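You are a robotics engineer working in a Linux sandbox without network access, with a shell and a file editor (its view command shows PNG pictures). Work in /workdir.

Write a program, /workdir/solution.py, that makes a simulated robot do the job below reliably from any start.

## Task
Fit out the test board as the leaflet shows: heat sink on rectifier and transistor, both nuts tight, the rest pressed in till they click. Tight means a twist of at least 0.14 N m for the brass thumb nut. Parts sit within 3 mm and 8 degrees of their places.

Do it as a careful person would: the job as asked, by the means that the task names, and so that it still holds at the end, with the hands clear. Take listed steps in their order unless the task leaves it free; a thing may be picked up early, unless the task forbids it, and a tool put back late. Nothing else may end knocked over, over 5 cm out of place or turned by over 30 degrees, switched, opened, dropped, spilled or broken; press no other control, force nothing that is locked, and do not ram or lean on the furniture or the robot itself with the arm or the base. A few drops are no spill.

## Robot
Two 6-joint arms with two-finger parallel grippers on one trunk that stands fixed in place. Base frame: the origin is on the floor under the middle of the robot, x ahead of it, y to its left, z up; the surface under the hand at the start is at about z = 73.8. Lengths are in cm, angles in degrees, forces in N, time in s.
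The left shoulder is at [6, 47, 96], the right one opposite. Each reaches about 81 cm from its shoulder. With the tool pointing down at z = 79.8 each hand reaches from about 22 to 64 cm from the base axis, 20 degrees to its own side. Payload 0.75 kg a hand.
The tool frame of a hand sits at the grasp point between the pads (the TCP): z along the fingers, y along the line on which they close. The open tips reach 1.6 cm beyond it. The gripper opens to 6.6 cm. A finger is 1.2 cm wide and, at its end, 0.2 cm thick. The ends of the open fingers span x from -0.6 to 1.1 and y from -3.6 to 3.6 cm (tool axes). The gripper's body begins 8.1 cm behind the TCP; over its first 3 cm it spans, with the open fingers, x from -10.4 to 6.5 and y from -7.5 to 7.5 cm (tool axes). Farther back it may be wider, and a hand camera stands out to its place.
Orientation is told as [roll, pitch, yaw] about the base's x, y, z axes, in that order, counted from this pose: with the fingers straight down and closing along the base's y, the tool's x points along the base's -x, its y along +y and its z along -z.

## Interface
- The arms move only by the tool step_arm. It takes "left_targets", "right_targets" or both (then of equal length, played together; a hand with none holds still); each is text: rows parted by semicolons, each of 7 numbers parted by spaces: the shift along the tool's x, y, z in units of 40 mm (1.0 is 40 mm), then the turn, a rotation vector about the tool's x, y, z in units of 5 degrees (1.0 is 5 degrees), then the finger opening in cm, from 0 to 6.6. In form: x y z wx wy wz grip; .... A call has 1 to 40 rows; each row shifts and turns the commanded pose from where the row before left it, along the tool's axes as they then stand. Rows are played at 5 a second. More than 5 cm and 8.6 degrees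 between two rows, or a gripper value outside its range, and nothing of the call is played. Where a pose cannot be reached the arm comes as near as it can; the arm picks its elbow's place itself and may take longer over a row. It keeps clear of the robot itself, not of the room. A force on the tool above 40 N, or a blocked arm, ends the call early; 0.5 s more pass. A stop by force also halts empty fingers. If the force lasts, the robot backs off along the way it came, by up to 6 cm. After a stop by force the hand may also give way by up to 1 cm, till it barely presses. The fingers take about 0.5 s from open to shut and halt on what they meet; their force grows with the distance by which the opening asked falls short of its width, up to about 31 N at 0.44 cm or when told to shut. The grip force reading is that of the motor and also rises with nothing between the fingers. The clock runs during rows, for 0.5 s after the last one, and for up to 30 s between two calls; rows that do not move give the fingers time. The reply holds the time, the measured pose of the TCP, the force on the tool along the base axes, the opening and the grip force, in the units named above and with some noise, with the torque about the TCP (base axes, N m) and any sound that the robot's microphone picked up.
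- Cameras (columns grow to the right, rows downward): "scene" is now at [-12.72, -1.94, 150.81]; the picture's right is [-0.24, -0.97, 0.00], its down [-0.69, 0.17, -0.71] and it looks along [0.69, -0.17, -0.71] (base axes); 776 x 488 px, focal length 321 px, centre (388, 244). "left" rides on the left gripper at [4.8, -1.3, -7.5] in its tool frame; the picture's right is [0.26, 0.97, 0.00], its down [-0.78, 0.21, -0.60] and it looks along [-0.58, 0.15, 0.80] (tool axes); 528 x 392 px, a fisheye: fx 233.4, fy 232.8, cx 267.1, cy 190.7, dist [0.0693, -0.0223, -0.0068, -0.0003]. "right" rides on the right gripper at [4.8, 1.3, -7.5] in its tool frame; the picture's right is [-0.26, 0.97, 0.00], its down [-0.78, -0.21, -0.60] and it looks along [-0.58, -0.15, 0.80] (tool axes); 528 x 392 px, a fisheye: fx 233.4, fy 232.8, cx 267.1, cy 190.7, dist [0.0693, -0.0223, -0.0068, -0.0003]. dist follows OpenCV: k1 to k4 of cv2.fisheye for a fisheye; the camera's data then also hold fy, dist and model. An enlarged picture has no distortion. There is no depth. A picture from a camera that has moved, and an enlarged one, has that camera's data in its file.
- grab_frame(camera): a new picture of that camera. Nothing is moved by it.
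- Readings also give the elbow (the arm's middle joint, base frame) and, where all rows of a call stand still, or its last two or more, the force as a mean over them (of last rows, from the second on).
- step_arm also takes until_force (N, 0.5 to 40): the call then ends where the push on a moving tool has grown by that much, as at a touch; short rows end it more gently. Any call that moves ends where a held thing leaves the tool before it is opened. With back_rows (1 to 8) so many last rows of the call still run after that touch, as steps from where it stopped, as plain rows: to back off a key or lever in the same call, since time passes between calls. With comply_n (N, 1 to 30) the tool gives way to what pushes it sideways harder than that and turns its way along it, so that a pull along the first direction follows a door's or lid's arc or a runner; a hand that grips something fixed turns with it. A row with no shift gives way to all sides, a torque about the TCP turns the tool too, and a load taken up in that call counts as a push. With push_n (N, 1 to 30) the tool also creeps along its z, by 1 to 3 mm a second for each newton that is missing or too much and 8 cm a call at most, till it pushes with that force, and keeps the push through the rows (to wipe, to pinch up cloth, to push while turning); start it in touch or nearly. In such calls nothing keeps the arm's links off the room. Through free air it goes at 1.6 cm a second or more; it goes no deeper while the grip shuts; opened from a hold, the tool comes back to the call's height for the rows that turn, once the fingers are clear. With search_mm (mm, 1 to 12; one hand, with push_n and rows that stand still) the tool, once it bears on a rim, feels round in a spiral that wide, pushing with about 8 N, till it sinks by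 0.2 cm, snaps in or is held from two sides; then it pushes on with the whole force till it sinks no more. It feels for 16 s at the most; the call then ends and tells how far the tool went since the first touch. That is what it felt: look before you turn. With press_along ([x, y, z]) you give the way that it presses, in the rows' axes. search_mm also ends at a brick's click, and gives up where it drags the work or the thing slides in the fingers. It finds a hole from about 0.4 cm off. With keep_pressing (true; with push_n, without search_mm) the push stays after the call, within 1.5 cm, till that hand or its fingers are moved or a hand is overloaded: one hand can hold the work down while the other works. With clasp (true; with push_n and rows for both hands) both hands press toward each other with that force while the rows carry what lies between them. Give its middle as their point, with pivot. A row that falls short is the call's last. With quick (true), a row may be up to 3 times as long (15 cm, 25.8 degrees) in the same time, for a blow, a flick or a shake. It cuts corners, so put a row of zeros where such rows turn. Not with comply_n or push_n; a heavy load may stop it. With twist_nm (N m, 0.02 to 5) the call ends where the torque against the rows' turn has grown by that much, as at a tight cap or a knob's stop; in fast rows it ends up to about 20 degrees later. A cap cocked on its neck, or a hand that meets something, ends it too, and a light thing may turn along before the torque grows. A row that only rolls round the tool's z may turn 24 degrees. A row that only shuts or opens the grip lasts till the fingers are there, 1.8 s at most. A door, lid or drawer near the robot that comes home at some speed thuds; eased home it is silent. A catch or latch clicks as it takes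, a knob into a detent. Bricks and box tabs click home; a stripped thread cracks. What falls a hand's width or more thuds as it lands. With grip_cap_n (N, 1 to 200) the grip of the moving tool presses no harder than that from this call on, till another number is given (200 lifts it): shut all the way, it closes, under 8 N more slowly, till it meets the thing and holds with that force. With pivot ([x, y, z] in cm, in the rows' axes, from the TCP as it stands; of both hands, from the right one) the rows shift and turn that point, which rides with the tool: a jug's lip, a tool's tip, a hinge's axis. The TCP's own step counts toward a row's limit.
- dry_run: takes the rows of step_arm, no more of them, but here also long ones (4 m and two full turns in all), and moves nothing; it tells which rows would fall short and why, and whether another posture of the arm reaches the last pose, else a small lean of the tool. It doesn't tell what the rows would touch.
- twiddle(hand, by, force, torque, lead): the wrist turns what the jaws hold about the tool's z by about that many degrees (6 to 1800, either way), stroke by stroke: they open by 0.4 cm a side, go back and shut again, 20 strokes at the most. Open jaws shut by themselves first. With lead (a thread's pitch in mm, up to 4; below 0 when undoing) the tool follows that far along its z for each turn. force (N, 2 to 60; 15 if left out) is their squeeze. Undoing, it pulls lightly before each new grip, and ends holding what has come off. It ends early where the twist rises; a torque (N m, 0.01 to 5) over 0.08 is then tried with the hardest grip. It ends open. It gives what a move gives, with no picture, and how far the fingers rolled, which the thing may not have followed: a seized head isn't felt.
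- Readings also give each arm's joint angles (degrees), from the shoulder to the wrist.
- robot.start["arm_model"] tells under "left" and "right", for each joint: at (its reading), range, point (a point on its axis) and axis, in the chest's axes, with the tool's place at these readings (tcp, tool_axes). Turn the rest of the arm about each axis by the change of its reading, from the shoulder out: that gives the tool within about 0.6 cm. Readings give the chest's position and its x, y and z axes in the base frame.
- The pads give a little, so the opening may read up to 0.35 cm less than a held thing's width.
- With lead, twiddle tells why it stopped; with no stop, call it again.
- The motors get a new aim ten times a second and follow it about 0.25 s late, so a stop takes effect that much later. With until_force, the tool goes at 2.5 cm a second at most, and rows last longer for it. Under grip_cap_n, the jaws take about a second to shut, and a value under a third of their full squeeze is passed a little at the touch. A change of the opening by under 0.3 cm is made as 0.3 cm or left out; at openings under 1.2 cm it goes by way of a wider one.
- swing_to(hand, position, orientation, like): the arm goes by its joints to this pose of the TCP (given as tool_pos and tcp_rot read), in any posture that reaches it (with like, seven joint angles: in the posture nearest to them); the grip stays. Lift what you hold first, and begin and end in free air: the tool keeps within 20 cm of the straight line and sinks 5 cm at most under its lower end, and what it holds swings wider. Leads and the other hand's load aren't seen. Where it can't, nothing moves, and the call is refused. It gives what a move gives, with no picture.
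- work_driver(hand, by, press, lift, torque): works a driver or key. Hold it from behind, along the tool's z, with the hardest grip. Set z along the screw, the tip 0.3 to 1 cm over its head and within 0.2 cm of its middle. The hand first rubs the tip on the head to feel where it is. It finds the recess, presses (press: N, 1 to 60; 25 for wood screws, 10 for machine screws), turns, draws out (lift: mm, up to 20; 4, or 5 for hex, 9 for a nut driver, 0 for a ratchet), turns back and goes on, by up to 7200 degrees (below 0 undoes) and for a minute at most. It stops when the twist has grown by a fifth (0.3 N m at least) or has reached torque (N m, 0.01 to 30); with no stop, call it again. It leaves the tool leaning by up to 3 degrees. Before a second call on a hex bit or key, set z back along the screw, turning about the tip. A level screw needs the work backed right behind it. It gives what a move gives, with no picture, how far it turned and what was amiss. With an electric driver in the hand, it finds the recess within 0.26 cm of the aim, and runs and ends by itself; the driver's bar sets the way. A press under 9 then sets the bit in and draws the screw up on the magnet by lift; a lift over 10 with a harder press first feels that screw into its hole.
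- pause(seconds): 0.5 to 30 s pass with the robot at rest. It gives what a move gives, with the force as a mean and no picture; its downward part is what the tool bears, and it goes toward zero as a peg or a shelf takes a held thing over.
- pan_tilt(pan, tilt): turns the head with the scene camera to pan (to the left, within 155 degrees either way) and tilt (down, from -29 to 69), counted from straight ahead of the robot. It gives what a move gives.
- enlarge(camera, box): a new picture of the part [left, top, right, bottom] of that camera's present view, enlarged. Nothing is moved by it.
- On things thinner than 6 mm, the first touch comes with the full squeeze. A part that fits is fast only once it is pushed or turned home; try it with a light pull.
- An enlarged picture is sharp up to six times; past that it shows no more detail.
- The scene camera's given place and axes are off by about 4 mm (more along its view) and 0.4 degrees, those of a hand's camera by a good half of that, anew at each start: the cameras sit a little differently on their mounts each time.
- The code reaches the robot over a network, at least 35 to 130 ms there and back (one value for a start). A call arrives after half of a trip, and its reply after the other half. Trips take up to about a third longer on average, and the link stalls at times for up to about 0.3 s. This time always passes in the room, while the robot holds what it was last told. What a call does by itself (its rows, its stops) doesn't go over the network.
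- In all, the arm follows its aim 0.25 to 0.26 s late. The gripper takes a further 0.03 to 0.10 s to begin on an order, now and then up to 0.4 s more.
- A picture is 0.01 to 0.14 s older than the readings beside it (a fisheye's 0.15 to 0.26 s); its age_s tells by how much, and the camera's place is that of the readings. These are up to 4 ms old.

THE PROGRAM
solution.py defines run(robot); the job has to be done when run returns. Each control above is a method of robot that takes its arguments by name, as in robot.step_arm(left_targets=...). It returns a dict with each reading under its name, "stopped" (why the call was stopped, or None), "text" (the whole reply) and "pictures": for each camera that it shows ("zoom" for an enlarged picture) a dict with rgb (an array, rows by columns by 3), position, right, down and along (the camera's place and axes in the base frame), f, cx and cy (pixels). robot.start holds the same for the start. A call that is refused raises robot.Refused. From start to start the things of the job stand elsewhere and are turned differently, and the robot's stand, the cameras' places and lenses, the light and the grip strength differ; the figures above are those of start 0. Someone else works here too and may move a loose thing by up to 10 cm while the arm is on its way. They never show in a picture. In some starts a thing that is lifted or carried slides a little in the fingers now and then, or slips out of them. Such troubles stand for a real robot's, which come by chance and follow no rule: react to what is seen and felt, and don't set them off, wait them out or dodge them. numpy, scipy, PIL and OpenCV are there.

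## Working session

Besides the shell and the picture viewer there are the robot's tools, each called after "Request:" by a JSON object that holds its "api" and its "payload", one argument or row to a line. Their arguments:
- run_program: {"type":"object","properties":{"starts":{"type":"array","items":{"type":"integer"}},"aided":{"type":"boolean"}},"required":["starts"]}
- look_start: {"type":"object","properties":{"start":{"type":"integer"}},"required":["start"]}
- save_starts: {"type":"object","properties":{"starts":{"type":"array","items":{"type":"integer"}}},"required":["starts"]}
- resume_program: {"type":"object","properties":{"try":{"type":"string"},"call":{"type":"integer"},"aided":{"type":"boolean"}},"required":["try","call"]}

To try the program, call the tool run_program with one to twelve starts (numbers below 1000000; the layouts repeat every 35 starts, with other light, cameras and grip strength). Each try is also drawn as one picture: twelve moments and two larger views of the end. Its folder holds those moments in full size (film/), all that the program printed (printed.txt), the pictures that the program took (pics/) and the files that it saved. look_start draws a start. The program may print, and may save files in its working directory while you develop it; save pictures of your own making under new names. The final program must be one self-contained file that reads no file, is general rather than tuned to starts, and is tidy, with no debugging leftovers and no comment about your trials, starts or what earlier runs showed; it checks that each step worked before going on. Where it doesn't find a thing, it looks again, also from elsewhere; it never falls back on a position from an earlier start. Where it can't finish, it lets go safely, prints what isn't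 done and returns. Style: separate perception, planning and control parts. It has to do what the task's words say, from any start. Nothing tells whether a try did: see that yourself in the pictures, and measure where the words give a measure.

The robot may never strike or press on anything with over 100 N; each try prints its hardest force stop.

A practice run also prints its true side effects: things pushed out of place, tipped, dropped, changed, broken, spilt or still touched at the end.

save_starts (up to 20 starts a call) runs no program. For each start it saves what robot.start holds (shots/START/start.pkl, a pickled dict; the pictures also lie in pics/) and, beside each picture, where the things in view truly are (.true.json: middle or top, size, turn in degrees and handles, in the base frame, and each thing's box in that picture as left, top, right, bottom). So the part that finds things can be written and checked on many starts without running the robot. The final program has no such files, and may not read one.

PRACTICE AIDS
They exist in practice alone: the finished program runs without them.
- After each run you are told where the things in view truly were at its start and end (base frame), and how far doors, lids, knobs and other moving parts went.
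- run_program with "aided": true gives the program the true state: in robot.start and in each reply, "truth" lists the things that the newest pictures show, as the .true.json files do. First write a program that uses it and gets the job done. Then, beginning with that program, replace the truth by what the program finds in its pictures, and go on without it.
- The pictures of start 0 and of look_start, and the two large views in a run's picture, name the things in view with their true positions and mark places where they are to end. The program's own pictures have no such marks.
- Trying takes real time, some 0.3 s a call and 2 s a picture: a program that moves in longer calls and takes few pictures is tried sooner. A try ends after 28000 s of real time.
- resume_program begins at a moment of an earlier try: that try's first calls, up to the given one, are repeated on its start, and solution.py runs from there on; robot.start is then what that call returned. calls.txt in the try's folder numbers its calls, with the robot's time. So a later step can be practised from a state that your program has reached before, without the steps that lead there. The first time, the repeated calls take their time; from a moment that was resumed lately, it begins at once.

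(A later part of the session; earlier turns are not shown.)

```bash
cd /workdir; cat src/g_scene.py
```

```text
# =============================================================================================
# Perception: what is known of the scene
# =============================================================================================

class Mishap(Exception):
    """A step didn't work out; the text tells what was seen or felt."""


class Unreachable(Mishap):
    """No hand can get where it would have to."""


class NotThere(Mishap):
    """A close look doesn't bear out where a part was thought to be."""


class Slip(Mishap):
    """A move ended as a thing left the fingers."""


def arm_bodies(arm):
    """An arm's fingers, hand and forearm as bodies that hide things."""
    tool, points, _ = arm.chain.frames(arm.q)
    forearm = Solid(np.vstack([end + block((5.0, 5.0, 5.0)).corners for end in points[2:4]]))
    return ([(tool @ pose(None, (0, side * arm.width / 2, 0)), FINGERS[side], 0.12) for side in (-1, 1)],
            [(tool, PALM + [LENS], 0.3), (np.eye(4), [forearm], 0.0)])


class Scene:
    """Takes the pictures, and keeps the list of parts and their poses up to date from them."""

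    AREA = np.array([[-22.0, -52.0], [7.0, 31.0]])
    WIDE_AREA = np.array([[-23.0, -60.0], [13.0, 33.0]])

    def __init__(self, robot, rig, arms):
        self.robot, self.rig, self.arms = robot, rig, arms
        self.lenses = {name: View(picture) for name, picture in robot.start["pictures"].items()}
        self.greys = {name: np.zeros((0, 3)) for name in self.lenses}
        self.parts, self.refuted = [], []

    def cast(self, camera):
        """How much too strongly a camera shows red, green and blue."""
        greys = self.greys[camera]
        return np.clip(np.median(greys / greys.mean(1)[:, None], 0), 0.78, 1.28) if len(greys) > 60 else np.ones(3)

    def learn_cast(self, view, board):
        """Keeps the tones in which a view shows the grey mat around the board."""
        spots = apply(board, MAT_SPOTS)
        tones = sample(view.image, view.project(spots[view.shows(spots)]))
        self.greys[view.camera] = np.vstack([self.greys[view.camera], tones[(tones.min(1) > 30) & (tones.max(1) < 245)]])

    def look(self, camera, point, size):
        """An enlarged view of so many cm around a point."""
        lens = self.lenses[camera]
        joints = None if camera == "scene" else self.arms[camera].q
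        lens.pose = self.rig.camera(camera, lens.reading if joints is None else joints)
        half = size / 2 / norm(point - lens.eye) * lens.focal[0] * (lens.size / lens.size[1] if joints is None else 1)
        half = np.clip(half, lens.size / 13 if joints is None else 30, lens.size / 2 - 1 if joints is None else 130)
        middle = np.clip(lens.project(point), half, lens.size - half)
        reply = self.robot.enlarge(camera=camera, box=np.r_[middle - half, middle + half].astype(int).tolist())
        view = self.rig.view(reply["pictures"]["zoom"], camera, joints)
        view.cast = self.cast(camera)
        bodies = []
        for hand, arm in self.arms.items():
            fingers, rest = arm_bodies(arm)
            bodies += fingers + ([] if hand == camera else rest)
        return view.behind(bodies, point, size)

    def look_at(self, camera, part):
        return self.look(camera, part.centre, part.kind.span + 3.0)

    def others(self, part):
        return [other for other in self.parts if other is not part]

    def screened(self, view, part, centre=None):
        """A view with the things in its way that may hide a part."""
        bodies = [(other.pose, other.kind.solids, 0.06) for other in self.others(part)]
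        bodies += [(self.rig.board, BOARD_BODIES, -0.03)]
        return view.behind(bodies, part.centre if centre is None else centre, part.kind.span / 2 + 1.0)

    def find_board(self):
        """A first guess of the board's pose from the head's camera, which is then turned to the work."""
        view = self.rig.view(self.robot.grab_frame(camera="scene")["pictures"]["scene"], "scene")
        board = search_board(view, pose(turn("z", -90), (52.0, 5.0, BOARD_HEIGHT)), (24, 18), range(-12, 13, 3))
        self.rig.first_guess = board
        self.robot.pan_tilt(pan=math.degrees(math.atan2(board[1, 3] - 9, board[0, 3])), tilt=53)
        self.lenses["scene"] = View(self.robot.grab_frame(camera="scene")["pictures"]["scene"])
        if not self.sight_board("scene"):
            raise Mishap("the board isn't seen")

    def sight_board(self, camera):
        """Calibrates a camera, and its arm, by one more view of the board. False if that isn't seen well."""
        T = self.rig.board
        view = self.look(camera, T[:3, 3], 23.0)
        T = search_board(view, T, (4, 4), range(-9, 10))
        T = fit_shape([view], BOARD_SHAPE, T, (1, 1, 0.05, 0.5, 0.5, 5), (0.5, 0.4, 0.3, 0.3)).pose
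        fit = fit_shape([view], BOARD_SHAPE, T, (1, 1, 1, 5, 5, 5), (0.4, 0.3, 0.3, 0.2, 0.2, 0.12, 0.08, 0.05, 0.05))
        if fit.support > 0.45:
            self.learn_cast(view, fit.pose)
            self.rig.add(view, fit)
            self.rig.solve()
        return fit.support > 0.45

    def on_board(self, spots):
        local = apply(inverse(self.rig.board), np.c_[spots, np.zeros(len(spots))])
        return (np.abs(local[:, :2]) < np.array(BOARD_FRAME) / 2).all(1)

    def open_places(self):
        return [place for place in PLACES if all(part.place is not place for part in self.parts)]

    def missing(self):
        """The kinds of those parts that the leaflet asks for and that aren't known to be anywhere."""
        kinds = [place.kind for place in PLACES]
        for part in self.parts:
            kinds.remove(part.kind)
        return kinds

    def loose(self, kind):
        return [part for part in self.parts if part.kind is kind and not part.place]

    def scan_points(self):
        """Points spread over the table, those near the board first."""
        steps = sorted(itertools.product((-14.0, 2.0), np.arange(-48.0, 33.0, 16.0)), key=norm)
        return [self.rig.board[:3, 3] + (x, y, -1.0) for x, y in steps]

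    def overview(self):
        """Features of enlarged pictures that cover the table."""
        points = [self.rig.board[:3, 3] + (x, y, -1.0) for x in (-14.0, 0.0) for y in (-40.0, -12.0, 16.0)]
        return [Features(self.look("scene", point, 24.0), point) for point in points]

    def survey(self, pictures):
        """Finds all loose parts anew. Those that lie as before keep what is known of them."""
        known = [part for part in self.parts if not part.place]
        self.parts = [part for part in self.parts if part.place]
        self.search(pictures, known=known)

    def search(self, pictures, anyhow=False, known=()):
        """Looks for the missing parts on the table; anyhow also looks farther, on the board and for odd poses."""
        low, high = self.rig.board[:2, 3] + (self.WIDE_AREA if anyhow else self.AREA)
        sightings = []
        for kind in dict.fromkeys(self.missing()):
            sightings += search_area(pictures, kind, low, high, lambda spots: ~self.on_board(spots), FLOOR_GUESS, anyhow)
            sightings += self.search_on_board(pictures, kind) if anyhow else []

        def as_before(sighting):
            return next((part for part in known if part.views and part.kind is sighting.kind
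                         and norm(part.centre - sighting.centre) < 0.7), None)

        for sighting in sorted(sightings, key=lambda sighting: -sighting.merit - 0.3 * bool(as_before(sighting))):
            part = as_before(sighting) or Part(sighting.kind, sighting.pose, 0.5 * sighting.sureness)
            refuted = sum(kind is part.kind and norm(at - part.centre) < 1.0 for kind, at in self.refuted)
            if (part.kind in self.missing() and sighting.merit > (0.2 if anyhow or part.views else 0.3) + 0.25 * refuted
                    and not any(overlap(part, other) for other in self.parts)):
                self.parts.append(part)
                note("seen", part.kind.name, part.centre, round(sighting.merit, 2), round(part.sureness, 1), quiet=1)  #DEV

    def search_on_board(self, pictures, kind):
        """Sightings of a kind of part that rests on the board, or on what stands there, or is in its place."""
        corners = self.rig.board[:2, 3] + np.array([[-0.5], [0.5]]) * BOARD_FRAME[::-1]
        terrain, body = Terrain(self.rig.board, self.parts), skin(kind.solids, 0.3)
        sightings = [sighting for height in (0.0, 0.6, 1.6) for sighting in
                     search_area(pictures, kind, *corners, self.on_board, BOARD_HEIGHT + height, True, 3)
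                     if terrain.over(apply(sighting.pose, body), 0.2).min() < 0.15]
        return sightings + [sighting for features in pictures for sighting in self.search_places(features, kind)]

    def search_places(self, features, kind, near=None):
        """Sightings of a kind of part that sits, well or askew, in an open place: in any that is shown, or near a point."""
        starts = [self.rig.board @ T for place in self.open_places() if place.kind is kind
                  for T in place.ways_to_sit(place.pose)]
        return [refined(features, kind, T, 0.16) for T in starts if features.view.shows(apply(T, UP * kind.size[2]), 12)[0]
                and (near is None or norm(apply(T, kind.middle) - near) < 1.5)]

    def forget(self, part):
        self.parts = self.others(part)

    def examine(self, part, view):
        """Corrects the pose of a loose part, and which end is its top, from a close view."""
        view, kind = self.screened(view, part), part.kind
        features = Features(view, part.centre, 0.5)
        height = part.corners[:, 2].min()
        height = height if height > TABLE_HEIGHT + 0.8 else FLOOR_GUESS
        options = [refined(features, kind, part.pose, 1.0)]
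        if not part.views or options[0].support < 0.8 or norm(options[0].centre - part.centre) > 0.45:
            options += other_ways(features, kind, part.centre, height) + self.search_places(features, kind, part.centre)
        options = sorted(options, key=lambda sighting: -sighting.merit)[:4]
        seen = max(options, key=lambda sighting: sighting.merit * (1 + 2 * backing(part.views, sighting)))
        if backing(part.views, seen) < 0.5:
            part.views = []
        rivals = [rival for other in KINDS.values() if other.colour == kind.colour and other is not kind
                  and not part.views and not part.sureness > 2 and abs(other.span - kind.span) < 1.0
                  for rival in other_ways(features, other, part.centre, height)]
        note("examine", kind.name, "merit %.2f sup %.2f sure %.1f" % (seen.merit, seen.support, seen.sureness), seen.centre - part.centre, "back %.2f" % backing(part.views, seen), max([round(r.merit, 2) for r in rivals], default=""), show=(view, kind, seen.pose))  #DEV
        if (seen.merit < 0.17 or seen.support < 0.5 or any(rival.merit > 1.2 * seen.merit for rival in rivals)
                or any(overlap(seen, other) for other in self.others(part) if other.place)):
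            self.refuted.append((kind, part.centre))
            self.forget(part)
            raise NotThere(f"the {kind.name} isn't where it was seen")
        agreement = seen.pose[:3, 2] @ part.pose[:3, 2]
        sureness = seen.sureness + part.sureness * round(agreement) * (norm(seen.centre - part.centre) < 1.5)
        T = seen.pose @ kind.upended if sureness < 0 and kind.marked else seen.pose
        flat = fit_shape([view], kind.shape, laid_flat(kind, T), (0.3, 0.3, 0.15, 0.3, 0.3, 3), (0.2, 0.12, 0.08, 0.05),
                         pivot=seen.centre)
        part.leaning = flat.support < seen.support - 0.07 or part.leaning and bool(part.views)
        note("  flat", "%.2f" % flat.support, "tilt %.1f" % norm(difference(laid_flat(kind, T), kind.levelled(T))[3:]), part.leaning, truth(part), quiet=1)  #DEV
        T, tilt = (T, 3.0) if part.leaning else (flat.pose, 0.2)
        part.views = part.views[-1:] + [view]
        if len(part.views) > 1:
            T = fit_shape(part.views, kind.shape, T, (1, 1, 0.25, tilt, tilt, 8), (0.3, 0.2, 0.12, 0.08),
                          pivot=seen.centre).pose
            T = fit_shape([view], kind.shape, T, (0.08, 0.08, 0.08, tilt / 4, tilt / 4, 0.7), (0.12, 0.08, 0.05),
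                          pivot=seen.centre).pose
        part.pose, part.sureness, part.support = kind.levelled(T), abs(sureness), seen.support

    def board_seen(self, view):
        """The board's pose as a view shows it."""
        board = self.rig.board
        screened = view.behind([(part.pose, part.kind.solids, 0.1) for part in self.parts], board[:3, 3], 16.0)
        spread = (0.1, 0.1, 0.1, 0.1, 0.1, 0.2) if view.camera == "scene" else (0.25, 0.25, 0.15, 0.3, 0.3, 0.6)
        fit = fit_shape([screened], BOARD_SHAPE, board, spread, (0.4, 0.3, 0.2, 0.12, 0.08, 0.05, 0.05))
        note("  board", view.camera, difference(fit.pose, board), "sup %.2f len %.0f" % (fit.support, fit.length), quiet=1)  #DEV
        return fit.pose if fit.support > 0.47 and fit.length > 5 else board

    def board_view(self, camera, point, size):
        """A view of a spot on the board, with the board's pose as it shows it."""
        view = self.look(camera, point, size)
        return view, self.board_seen(view)

    def board_overview(self):
        return self.board_view("scene", self.rig.board[:3, 3] + UP, 21.0)

    def fit_on_board(self, views, part, expected, spread, pivot=None):
        """The fit of a part, in the board's frame, to such views."""
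        views = [self.screened(view, part).within(board) for view, board in views]
        fit = fit_shape(views, part.kind.with_lid, expected, spread, (0.3, 0.2, 0.12, 0.08, 0.05, 0.05), pivot=pivot)
        note("on board" if pivot is not None else "  board part", part.kind.name, difference(fit.pose, expected), "sd", np.sqrt(np.diag(fit.covariance))[:3], "sup %.2f len %.1f" % (fit.support, fit.length), truth(part), show=(views[-1], part.kind, fit.pose) if pivot is not None else None, quiet=pivot is None)  #DEV
        return fit

    def see_held(self, hold):
        """Corrects how a part sits in a hand from that hand's camera, and returns the view."""
        arm, part = hold.arm, hold.part
        view = self.look(arm.hand, part.centre - UP, max(part.kind.span + 3.0, 9.0))
        fit = found_in_hand(view.within(arm.tool), part.kind, hold.first_grip)
        change = difference(fit.pose, hold.first_grip)
        note("in hand", change, "sup %.2f len %.1f" % (fit.support, fit.length), show=(view, part.kind, arm.tool @ fit.pose))  #DEV
        if fit.support > 0.35:
            hold.grip = fit.pose
            if norm(change[:3]) > 0.3 or norm(change[3:]) > 3:
                hold.first_grip = fit.pose
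        hold.follow()
        return view

    def see_over_board(self, hold):
        """The fit of a held part in the board's frame, from pictures that show both."""
        views = [self.see_held(hold), self.look("scene", hold.part.centre, 18.0)]
        views = [(view, self.board_seen(view)) for view in views]
        into_board = inverse(views[0][1])
        return self.fit_on_board(views, hold.part, into_board @ hold.part.pose, (0.15, 0.15, 0.15, 1, 1, 1),
                                 apply(into_board @ hold.arm.tool, TIP))

    def see_in_place(self, part, place, views):
        """Corrects the pose of a part that should sit in a place; True if it does and rests on no wall."""
        kind = part.kind
        guesses = place.ways_to_sit(inverse(self.rig.board) @ part.pose)
        fits = [self.fit_on_board(views, part, guess, (0.12, 0.12, 0.1, 2, 2, 3)) for guess in guesses]
        fit = max(fits, key=lambda fit: fit.support + 0.04 * (fit is fits[0]))
        part.pose = self.rig.board @ fit.pose
        miss = norm(apply(fit.pose, kind.middle) - apply(guesses[0], kind.middle))
        note("in place?", kind.name, fits.index(fit), np.array([f.support for f in fits]), difference(fit.pose, guesses[0]), truth(part))  #DEV
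        return fit.support > 0.45 and miss < 0.28 and angle_between(fit.pose[:3, 2], UP) < 4.0

    def see_nut(self, nut, place, views):
        """Corrects the pose of a nut that should be on its stud, and tells how high it stands; None if it isn't there."""
        fits = [self.fit_on_board(views, nut, shifted(place.pose, UP * height), (0.03, 0.03, 0.2, 0.3, 0.3, 0.3))
                for height in (0.1, 0.55, 1.0)]
        fit = max(fits, key=lambda fit: fit.support)
        nut.pose = self.rig.board @ fit.pose
        return fit.pose[2, 3] - place.at[2] if fit.support > 0.5 else None

    def review(self):
        """Forgets those parts that were put in their places and are now seen not to be there."""
        views = [self.board_overview()]
        placed = [part for part in self.parts if part.place]
        last_step = max((part.place.step for part in placed), default=0)
        for part in placed:
            if part.place.fixing == SCREWED:
                there = self.see_nut(part, part.place, views) is not None
            elif part.place.fixing == LAID:
                there = part.place.step < last_step or self.see_in_place(part, part.place, views)
            else:
                fit = self.fit_on_board(views, part, inverse(self.rig.board) @ part.pose, (0.1, 0.1, 0.1, 2, 2, 2))
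                there = fit.support > 0.35 or fit.length < 4
            if not there:
                print(f"The {part.kind.name} is no longer in its place.")
                self.forget(part)

    def see_flutes(self, nut, hand):
        """The angle at which the flutes of a nut stand, as a complex number that goes round once for each flute."""
        view = self.look(hand, nut.centre, 4.0)
        T = fit_shape([view], nut.kind.shape, nut.pose, (0.2, 0.2, 0.1, 0.3, 0.3, 0.1)).pose
        ring = circle(2.08, 360)
        flank = np.array([T[:3, 3] + ring + UP * height for height in np.arange(0.6, 1.1, 0.1)])
        facing = (unit(view.eye - flank[-1]) * unit(ring)).sum(1) > 0.12
        facing &= view.shows(flank[0]) & view.shows(flank[-1])
        tones = np.log(sample(view.image, view.project(flank)) + 25.0).mean(0)
        steps = np.linalg.norm(np.roll(tones, 1, 0) - np.roll(tones, -1, 0), axis=1)[facing]
        steps = steps / (steps + np.median(steps) * 2 + 1e-6) if len(steps) else steps
        waves = ((ring[facing] @ (1, 1j, 0)) / 1.04) ** FLUTES
        return (steps - steps.sum() / max(len(steps), 1)) @ waves


def overlap(one, other):
    """Whether the middle of either part lies in or close by the other."""
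    return any(solid.depth(apply(inverse(a.pose), b.centre)) < 0.4 * b.kind.size.min()
               for a, b in ((one, other), (other, one)) for solid in a.kind.solids)
```

```bash
cd /workdir; cat src/h_plan.py
```

```text
# =============================================================================================
# Planning: free space, grasps and regrasps
# =============================================================================================

def skin(solids, spacing):
    """Points spread over the faces of solids."""
    points = []
    for solid in solids:
        for a, b, c in solid.corners[solid.hull.simplices]:
            count = math.ceil(max(norm(b - a), norm(c - a), norm(c - b)) / spacing * 2)
            points += [a + (b - a) * i / count + (c - a) * j / count
                       for i in range(count + 1) for j in range(count + 1 - i)]
    points = np.array(points)
    _, first = np.unique(np.floor(points / spacing), axis=0, return_index=True)
    return np.vstack([points[first]] + [solid.corners for solid in solids])


BLADE_POINTS = skin(FINGERS[1][:1], 0.3)
BLADE_POINTS = BLADE_POINTS[BLADE_POINTS[:, 2] > -2.5]
FINGER_POINTS = np.vstack([BLADE_POINTS, skin(FINGERS[1], 1.0)])
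PALM_POINTS = skin(PALM + [LENS], 1.5)
KEEL = np.vstack([solid.corners for solid in PALM + [LENS]])


def finger_points(opening, points=FINGER_POINTS):
    points = points + (0.0, opening / 2, 0.0)
    return np.vstack([points, points * (1, -1, 1)])


class Terrain:
    """The height of everything on the table, seen from above."""

    CELL, LOW, HIGH = 0.1, np.array([0.0, -80.0]), np.array([90.0, 70.0])

    def __init__(self, board, parts, floor=TABLE_HEIGHT):
        self.heights = np.full(np.round((self.HIGH - self.LOW) / self.CELL).astype(int), floor, np.float32)
        self.floor, self.widened = floor, {}
        bodies = [apply(board, body.corners) for body in BOARD_BODIES]
        bodies += [apply(part.pose, solid.corners) for part in parts for solid in part.kind.solids]
        for corners in sorted(bodies, key=lambda corners: corners[:, 2].max()):
            outline = cv2.convexHull(np.int32((corners[:, 1::-1] - self.LOW[::-1]) / self.CELL * 16))
            cv2.fillConvexPoly(self.heights, outline, max(float(corners[:, 2].max()), floor), cv2.LINE_8, 4)
        self.heights[:round(DECK_FRONT / self.CELL)] = DECK_HEIGHT
        ys = self.LOW[1] + self.CELL * np.arange(self.heights.shape[1])
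        self.heights[:round(PEDESTAL_FRONT / self.CELL), np.abs(ys) > PEDESTAL_SIDE] = PEDESTAL_HEIGHT
        behind = self.heights[round((board[0, 3] + CLUTTER_BEHIND) / self.CELL):]
        behind[:] = np.minimum(BOARD_HEIGHT + CLUTTER_SLOPE * self.CELL * np.arange(len(behind)), CLUTTER_HEIGHT)[:, None]

    def over(self, points, margin):
        """How far points lie above everything within a margin around them, less that margin."""
        if margin not in self.widened:
            cells = 2 * round(margin / self.CELL) + 1
            form = cv2.MORPH_ELLIPSE if margin < 1 else cv2.MORPH_RECT
            self.widened[margin] = cv2.dilate(self.heights, cv2.getStructuringElement(form, (cells, cells)))
        cells = np.rint((points[..., :2] - self.LOW) / self.CELL).astype(int)
        cells = np.clip(cells, 0, np.array(self.heights.shape) - 1)
        return points[..., 2] - self.widened[margin][cells[..., 0], cells[..., 1]] - margin

    def crowding(self, tools, opening, shut=None):
        """A cost for how near the gripper, open and shut to a width, comes to things; infinite if it touches."""
        if len(tools) > 300:
            return np.concatenate([self.crowding(half, opening, shut) for half in np.array_split(tools, 2)])
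        fingers = np.vstack([finger_points(opening), finger_points(shut or opening, BLADE_POINTS)])
        fingers, palm = apply_each(tools, fingers), apply_each(tools, PALM_POINTS)
        cost = np.zeros(len(tools))
        for points, margin, price in ((fingers, 0.0, np.inf), (fingers, 0.1, 0.8), (fingers, 0.2, 0.25),
                                      (fingers, 0.4, 0.1), (palm, 0.3, np.inf), (palm, 0.8, 0.3), (palm, 1.5, 0.2)):
            cost[self.over(points, margin).min(1) < 0] += price
        return cost


def past_axis(along):
    """How much farther fingers that point some way should reach past an upright round part, lest it squeeze out."""
    return 0.5 * abs(along[2]) * along * (1, 1, 0)


class Grasps:
    """All ways to hold a kind of part: the tool's poses in the part's frame, widths and costs."""

    def __init__(self, kind):
        found = []
        for at, half, cost in kind.grips:
            across, width, endwise = unit(np.array(half, float)), 2 * norm(half), half[2] > 0
            blades = finger_points(width + 0.1, BLADE_POINTS)
            angles = range(0, 360 // len(kind.alike) if endwise else 360, 5)
            for angle, side in itertools.product(angles, (1, -1) if kind.folds == 1 or endwise else (1,)):
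                along = from_rotvec(across * angle) @ ((1.0, 0.0, 0.0) if endwise else -UP)
                rot = np.column_stack([np.cross(side * across, along), side * across, along])
                reach = at + (0.08 + 0.22 * (1 - along[2] ** 2) ** 2) * along - rot @ TIP
                past = past_axis(along) * (kind.folds == 0 and not endwise)
                for shift, extra in ((past, 0.0), (0.0, 1.6 * norm(past)))[:1 + (norm(past) > 0.12)]:
                    tool = pose(rot, reach + shift)
                    if all(solid.depth(apply(tool, blades)).min() > 0 for solid in kind.solids):
                        found.append((tool, width, cost + extra))
        self.tools, self.widths, self.costs = (np.array(column) for column in zip(*found))


class Transfer:
    """One carry: which hand takes a part how, and the pose at which it sets it down, finally or not."""

    def __init__(self, hand, grasp, width, start, end, final):
        self.hand, self.grasp, self.width, self.start, self.end, self.final = hand, grasp, width, start, end, final


class Ratchet:
    """The tool's poses, a step of angle apart and clockwise, for one stroke on a nut that is right down."""

    def __init__(self, hand, tools, step, opening):
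        self.hand, self.tools, self.step, self.opening = hand, tools, step, opening
        self.stroke = step * (len(tools) - 1)

    def poses(self, angle, height):
        """Poses for a stroke of about so many degrees that begins at a height."""
        count = min(len(self.tools), 1 + max(1, round(angle / self.step)))
        first = (len(self.tools) - count) // 2
        return np.array([shifted(T, UP * max(0.0, height - PITCH * i * self.step / 360))
                         for i, T in enumerate(self.tools[first:first + count])])

    def between(self, one, other):
        """The poses from the one turned most like one pose back to that most like another."""
        start, end = (np.abs(self.tools[:, :3, :3] - T[:3, :3]).sum((1, 2)).argmin() for T in (one, other))
        return self.tools[np.linspace(start, end, 1 + abs(end - start)).round().astype(int)]


def paced(path):
    """Every so many postures of a fine path, so that no joint has to hurry from one to the next."""
    effort = np.r_[0.0, np.cumsum((np.abs(np.diff(path, axis=0)) / (4, 3, 3, 7, 7, 8)).max(1))]
    marks = np.linspace(0, effort[-1], 1 + max(1, math.ceil(effort[-1])))[1:]
    return np.column_stack([np.interp(marks, effort, angles) for angles in path.T])


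class Station:
    """Where a part may be, as poses with their prices, and the cost of each hand taking or leaving it by each grasp.

    The costs leave out the things around till crowding has been added.
    """

    def __init__(self, planner, kind, ways, terrain, spare, pressing=False):
        self.grasps, self.terrain, self.spare = planner.grasps(kind), terrain, spare
        self.poses = np.concatenate([T @ kind.alike for T, _ in ways])
        self.tools = self.poses[:, None] @ self.grasps.tools
        above = (self.tools[..., 2, :3] @ KEEL.T).min(-1) + self.tools[..., 2, 3] > terrain.floor + 0.3
        self.all_costs = np.full((2, *above.shape), np.inf)
        self.all_costs[:, above] = [planner.strain(hand, self.tools[above], pressing) for hand in HANDS]
        self.all_costs += np.repeat([price for _, price in ways], len(kind.alike))[:, None]
        self.costs, self.complete = self.all_costs.min(1), False

    def add_crowding(self):
        for width in np.unique(self.grasps.widths):
            chosen = (self.all_costs < self.costs[:, None] + 4.5).any(0) & (self.grasps.widths == width)
            opening = min(width + self.spare, FULL_OPENING)
            self.all_costs[:, chosen] += self.terrain.crowding(self.tools[chosen], opening, width)
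            self.all_costs[:, ~chosen & (self.grasps.widths == width)] = np.inf
        self.costs, self.complete = self.all_costs.min(1), True

    def pose(self, hand, grasp):
        return self.poses[self.all_costs[hand, :, grasp].argmin()]


class Planner:
    """Plans views, the order of work, and the cheapest series of carries, by way of the table if need be."""

    ROOM_TO_PICK, ROOM_TO_FREE = 0.9, 0.5
    CARRY_COST = 1.5
    VIEWED = np.array([-2.5, 0.0, 7.5])

    def __init__(self, rig):
        self.rig = rig
        self.known_grasps, self.failures = {}, {}

    def grasps(self, kind):
        if kind not in self.known_grasps:
            self.known_grasps[kind] = Grasps(kind)
        return self.known_grasps[kind]

    def strain(self, hand, tools, pressing=False):
        """A cost for tool poses, infinite if they are out of reach.

        It grows with leaning, stretching, nearing the joints' limits or a pose where something went wrong
        and, to press, with seeing badly.
        """
        chain = self.rig.chains[hand]
        q = chain.posture(tools)
        room = chain.room(q)
        lean = np.degrees(np.arccos(np.clip(-tools[..., 2, 2], -1, 1)))
        cost = (lean / 70) ** 2 + np.maximum(0, 1 - room / (12 if pressing else 7)) ** 2 * 2
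        cost += 2 * np.maximum(0, 0.5 - room) + (np.maximum(0, 48 - q[..., 2]) / 20) ** 2
        if pressing:
            cost += 0.5 * (1 + tools[..., 2, :3] @ unit(TIP - np.array(CAMERA_PLACES[hand]) * (1, 0, 1))) ** 2
        for T in self.failures.get(hand, ()):
            near = np.linalg.norm(tools[..., :3, 3] - T[:3, 3], axis=-1) < 6
            cost += near * ramp((tools[..., :3, :3] * T[:3, :3]).sum((-1, -2)), 2.85, 3.0)
        return np.where((room > -1.5) & (lean < 64) & (q[..., 2] > 26), cost, np.inf)

    def board_views(self, hand):
        """Postures from which a hand's camera sees the board in many different ways."""
        chain, middle = self.rig.chains[hand], self.rig.board[:3, 3]
        heading = math.degrees(math.atan2(*(middle - chain.shoulder)[1::-1]))
        for distance, lean, aside, roll in ((26, 45, 0, 0), (42, 58, 0, 0), (19, 25, 0, 0), (22, 40, 35, -40),
                                            (22, 40, -35, 40), (20, 50, 0, 80), (24, 30, 0, 165), (20, 50, 0, -80)):
            sight = turn("z", heading + aside) @ turn("y", -lean)
            rot = sight @ TOOL_DOWN @ turn("z", roll) @ turn("y", 30)
            q = chain.solve(pose(rot, middle + distance * sight[:, 2] - rot @ CAMERA_PLACES[hand]), 3.0)
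            if q is not None:
                yield q

    def viewpoint(self, point, span, terrain, arms, axis=None, shunned=()):
        """The hand and posture for a close look at a thing of some span, along an axis and away from some eyes."""
        rots = np.array([turn("z", heading) @ turn("y", -lean) @ TOOL_DOWN @ turn("z", roll)
                         for lean in (0, 20, 40) for heading in range(0, 360, 30 if lean else 360)
                         for roll in range(0, 360, 30)])
        tools = np.array([pose(rot, point - rot @ self.VIEWED * stretch) for rot in rots for stretch in (1, 1 + span / 8)])
        clear = terrain.over(apply_each(tools, np.vstack([finger_points(FULL_OPENING), PALM_POINTS])), 1.5).min(1) > 0
        best = []
        for hand, arm in arms.items():
            eyes = apply_each(tools, np.array([CAMERA_PLACES[hand]]))[:, 0] - point
            rays, q = unit(eyes), arm.chain.posture(tools)
            hidden = terrain.over(point + rays[:, None] * np.arange(0.5, 9, 0.5)[:, None], 0.2).min(1) < 0
            cost = self.strain(hand, tools) + 3 * hidden + 4 * (rays[:, 2] - 0.85) ** 2 + np.abs(q - arm.q).max(1) / 300
            cost += np.abs(np.linalg.norm(eyes, axis=1) - 14 - 0.6 * span) / 15
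            cost += 0.0 if axis is None else 4 * np.maximum(0, 0.65 - np.abs(rays @ axis))
            for eye in shunned:
                cost += 2 * np.maximum(0, rays @ unit(eye - point) - 0.5)
            cost = np.where(clear & np.isfinite(cost) & (arm.chain.room(q) > 3), cost, np.inf)
            best.append((cost.min(), hand, q[cost.argmin()]))
        cost, hand, q = min(best, key=lambda entry: entry[0])
        if not np.isfinite(cost):
            raise Unreachable("no hand can get a close look")
        return hand, q

    def staging_poses(self, kind, terrain, rests):
        """Poses at which a part might be set down, resting in some ways, at the roomiest spots near the board."""
        board = self.rig.board[:3, 3]
        taken = (terrain.heights > terrain.floor + 0.4).astype(np.uint8)
        free = cv2.distanceTransform(1 - taken, cv2.DIST_L2, 5) * terrain.CELL
        spots = []
        for y_from, y_to in ((-26, -10), (-10, 0), (0, 10), (10, 22)):
            xs, ys = np.meshgrid(board[0] + np.arange(-17.0, -2, 0.5), board[1] + np.arange(y_from, y_to, 0.5))
            cells = np.rint((np.stack([xs, ys]) - terrain.LOW[:, None, None]) / terrain.CELL).astype(int)
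            merit = np.minimum(free[cells[0], cells[1]], kind.span / 2 + 3.0) - 0.02 * np.abs(ys)
            best = np.unravel_index(merit.argmax(), merit.shape)
            if free[tuple(cells[:, best[0], best[1]])] > min(kind.span / 2 + 0.6, 3.0):
                spots.append((xs[best], ys[best], TABLE_HEIGHT))
        rests = [pose(turn("z", yaw)) @ rest for rest in rests
                 for yaw in range(0, 360 if rest[2, 2] < 0.999 else 360 // len(kind.alike), 15)]
        body = skin(kind.solids, 0.4)
        poses = [shifted(rest, spot) for spot in spots for rest in rests]
        return [T for T in poses if terrain.over(apply(T, body), 0.4).min() > -0.5]

    def final_station(self, place, terrain):
        ways = [(self.rig.board @ T, price) for T, price in place.ways_to_leave()]
        station = Station(self, place.kind, ways, terrain, self.ROOM_TO_FREE, True)
        station.add_crowding()
        return station

    def first_transfer(self, part, place, others):
        """The first carry on the best way of a part to a place; from the board, where it may lie askew, by the table."""
        kind, grasps = part.kind, self.grasps(part.kind)
        floor = float(np.clip(part.corners[:, 2].min() - 0.05, TABLE_HEIGHT - 0.3, TABLE_HEIGHT))
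        terrain = Terrain(self.rig.board, others)
        here = Station(self, kind, [(part.pose, 0.0)], Terrain(self.rig.board, others, floor), self.ROOM_TO_PICK)
        here.add_crowding()
        ends = [self.final_station(place, terrain)]
        carry = grasps.costs + self.CARRY_COST
        askew = 6.0 * (part.corners[:, 2].min() > BOARD_HEIGHT - 0.6)
        if (here.costs + ends[0].costs + carry).min() + askew > 2 * self.CARRY_COST + 0.3:
            staging = self.staging_poses(kind, terrain, [rest for rest in RESTS[kind] if usual(kind, rest)])
            ends += [Station(self, kind, [(T, 0.0)], terrain, self.ROOM_TO_PICK) for T in staging]
        while True:
            costs = np.array([end.costs for end in ends])
            onward, after = np.r_[0.0, np.full(len(ends) - 1, np.inf)], np.zeros(len(ends), int)
            for _ in range(3):
                options = costs + onward[:, None, None]
                through = (costs + carry + options.min(0)).reshape(len(ends), -1)
                onward[1:], after[1:] = through.min(1)[1:], options.argmin(0).ravel()[through.argmin(1)][1:]
            total = here.costs + carry + costs + np.r_[askew, onward[1:]][:, None, None]
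            end, hand, grasp = np.unravel_index(total.argmin(), total.shape)
            if not np.isfinite(total.min()):
                raise Mishap(f"no way is found to take the {kind.name} to its place")
            unsure = [ends[i] for i in {end, after[end], after[after[end]]} if not ends[i].complete]
            if not unsure:
                note("plan", kind.name, HANDS[hand], "final" if end == 0 else "stage", "cost %.1f w %.1f" % (total.min(), grasps.widths[grasp]), "lean", *[round(angle_between((T @ grasps.tools[grasp])[:3, 2], -UP)) for T in (here.pose(hand, grasp), ends[end].pose(hand, grasp))], "room", *[round(float(self.rig.chains[HANDS[hand]].room(self.rig.chains[HANDS[hand]].posture(T @ grasps.tools[grasp])))) for T in (here.pose(hand, grasp), ends[end].pose(hand, grasp))])  #DEV
                return Transfer(HANDS[hand], grasps.tools[grasp], grasps.widths[grasp], here.pose(hand, grasp),
                                ends[end].pose(hand, grasp), end == 0)
            for station in unsure:
                station.add_crowding()

    def cost_to_leave(self, hold, poses, terrain):
        """The cost of leaving a part, as it is held, at each of some poses."""
        tools = poses @ inverse(hold.grip)
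        cost = self.strain(hold.arm.hand, tools)
        reached = np.isfinite(cost)
        cost[reached] += terrain.crowding(tools[reached], min(hold.width + self.ROOM_TO_FREE, FULL_OPENING))
        return cost

    def pusher(self, part, terrain, shift):
        """The hand and the tool's pose for shut fingertips on a part's top, shifted along it."""
        top = apply(part.pose, (shift, 0.0, part.kind.size[2]))
        rots = [turn("z", heading) @ turn("y", -lean) @ TOOL_DOWN @ turn("z", roll) for roll in (0, 180)
                for lean in range(0, 61, 10) for heading in range(0, 360, 10)]
        tools = np.array([pose(rot, top - rot @ (TIP + np.sign(-rot[2, 0].round(2)) * np.array([TIP_HALF_WIDTH, 0, 0])))
                          for rot in rots])
        crowding = terrain.crowding(pose(None, UP * 0.45) @ tools, 0.0)
        costs = np.array([self.strain(hand, tools, True) + crowding for hand in HANDS])
        if not np.isfinite(costs.min()):
            raise Mishap(f"no hand reaches the top of the {part.kind.name}")
        hand, best = np.unravel_index(costs.argmin(), costs.shape)
        return HANDS[hand], tools[best]

    def ratchets(self, foot, terrain, roll, opening, crowding):
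        """All strokes with which a hand, rolled by an angle, can turn a nut that stands at a point, with their merits."""
        pinch, step = foot + UP * (KINDS["nut"].grips[0][0][2] + abs(roll) / 120), 360 / FLUTES / 8
        for hand, lean in itertools.product(HANDS, range(0, 61, 3)):
            chain = self.rig.chains[hand]
            outward = math.degrees(math.atan2(*(foot - chain.shoulder)[1::-1]))
            rots = [turn("z", outward + heading) @ turn("y", -lean) @ TOOL_DOWN @ turn("z", roll)
                    for heading in np.arange(170, -171, -step)]
            tools = np.array([pose(rot, pinch + (0.2 - abs(roll) / 100) * rot[:, 2] + 0.8 * past_axis(rot[:, 2]) - rot @ TIP)
                              for rot in rots])
            q = chain.posture(tools)
            pace = np.abs(np.gradient(q, axis=0)).max(1) / step
            good = (chain.room(q) > 0.8) & (pace < 6) & (q[:, 2] > 26)
            good[good] = terrain.crowding(tools[good], opening) < crowding
            for chosen, worth in ((good & (q[:, 2] > 44), 1.0), (good, 0.55)):
                for usable, run in itertools.groupby(range(len(tools)), chosen.__getitem__):
                    run = list(run)
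                    if usable and len(run) > 4:
                        merit = worth * min(step * (len(run) - 1), 240.0) - 0.2 * lean - 3 * pace[run].max()
                        yield merit, Ratchet(hand, tools[run], step, opening)

    def ratchet(self, foot, terrain):
        """The best stroke for a nut; where room is scant, the fingers open less and one is raised over its neighbours."""
        found = list(self.ratchets(foot, terrain, 0, 3.2, 0.9))
        for roll, crowding in ((0, 0.9), (8, 0.9), (-8, 0.9), (15, 2.0), (-15, 2.0)):
            if not any(ratchet.stroke > 22 for _, ratchet in found):
                found += self.ratchets(foot, terrain, roll, 2.8, crowding)
        if not found:
            raise Mishap("no hand can turn the nut")
        best = max(found, key=lambda entry: entry[0])[1]
        note("ratchet", best.hand, best.stroke, best.opening, "lean", round(angle_between(best.tools[0][:3, 2], -UP)), "tilt %.0f" % np.degrees(best.tools[0][2, 1]), "elbow %.0f" % self.rig.chains[best.hand].posture(best.tools)[:, 2].min())  #DEV
        return best

    def next_place(self, places, parts):
        """Of the places of one step, the one that would get hardest to fill once the others are."""
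        def cost(place, filled):
            terrain = Terrain(self.rig.board, parts + [Part(other.kind, self.rig.board @ other.pose) for other in filled])
            station = self.final_station(place, terrain)
            return min((station.costs + station.grasps.costs).min(), 20.0)

        def regret(place):
            return round(cost(place, [other for other in places if other is not place]) - cost(place, []), 1)

        return max(places, key=regret) if len(places) > 1 else places[0]


def route(chain, q, goal, terrain, points, margin=1.2):
    """Postures from q to a goal posture: straight up, over all that is in the way, and straight down.

    points, in the tool frame, are kept clear of the terrain.
    """
    ends = [chain.forward(q), chain.forward(goal)]
    count = 3 + int(max(np.abs(goal - q).max() / 6, norm(ends[1][:3, 3] - ends[0][:3, 3]) / 2.5))
    shares = (1 - np.cos(np.linspace(0, np.pi, count))) / 2
    tools = np.array([chain.forward(q + share * (goal - q)) for share in shares])
    lifts = np.maximum(0, -terrain.over(apply_each(tools, points), margin).min(1))
    lifts = np.max([np.pad(lifts, 2, "edge")[i:i + count] for i in range(5)], 0)
    lifts = np.max(lifts - 0.8 * np.abs(np.subtract.outer(range(count), range(count))), 1)
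    rising, sinking = (np.linspace(0, lift, 1 + math.ceil(lift / 0.9))[:-1] for lift in lifts[[0, -1]])
    path = chain.posture(np.array([shifted(ends[0], UP * lift) for lift in rising[1:]]
                                  + [shifted(T, UP * lift) for T, lift in zip(tools, lifts)]
                                  + [shifted(ends[1], UP * lift) for lift in sinking[::-1]]))
    if not np.isfinite(path).all():
        raise Mishap("the arm can't rise over what is in its way")
    return path


class Hunch:
    """Weighted guesses of how far a held part truly is from where it is thought to be, narrowed by touch."""

    PLAY = 0.11

    def __init__(self, covariance, line_of_sight):
        covariance = covariance + np.eye(3) * 0.07 ** 2 + np.outer(line_of_sight, line_of_sight) * 0.15 ** 2
        self.errors = np.random.default_rng(0).multivariate_normal(np.zeros(3), covariance, 3000)
        self.errors[::5] *= 2.2
        self.weights = np.ones(len(self.errors))

    def add_height(self, height):
        """The part touched the rim, thought to be this far over it."""
        self.weights *= 0.02 + np.exp(-0.5 * ((height + self.errors[:, 2]) / 0.09) ** 2)

    def add_miss(self, at):
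        """The part came to rest on the rim, thought to be this far from the middle of the opening."""
        self.weights *= 1 - 0.85 * ramp(np.abs(at + self.errors)[:, :2].max(1), self.PLAY + 0.05, self.PLAY - 0.03)

    def best_aim(self):
        """The sideways offset at which the part is likeliest to go in."""
        aims = grid(0.6, 0.04)
        across = np.linalg.norm(aims[:, None, :2] + self.errors[:, :2], axis=2)
        return aims[(np.exp(-0.5 * (across / self.PLAY) ** 2) @ self.weights).argmax()]
```

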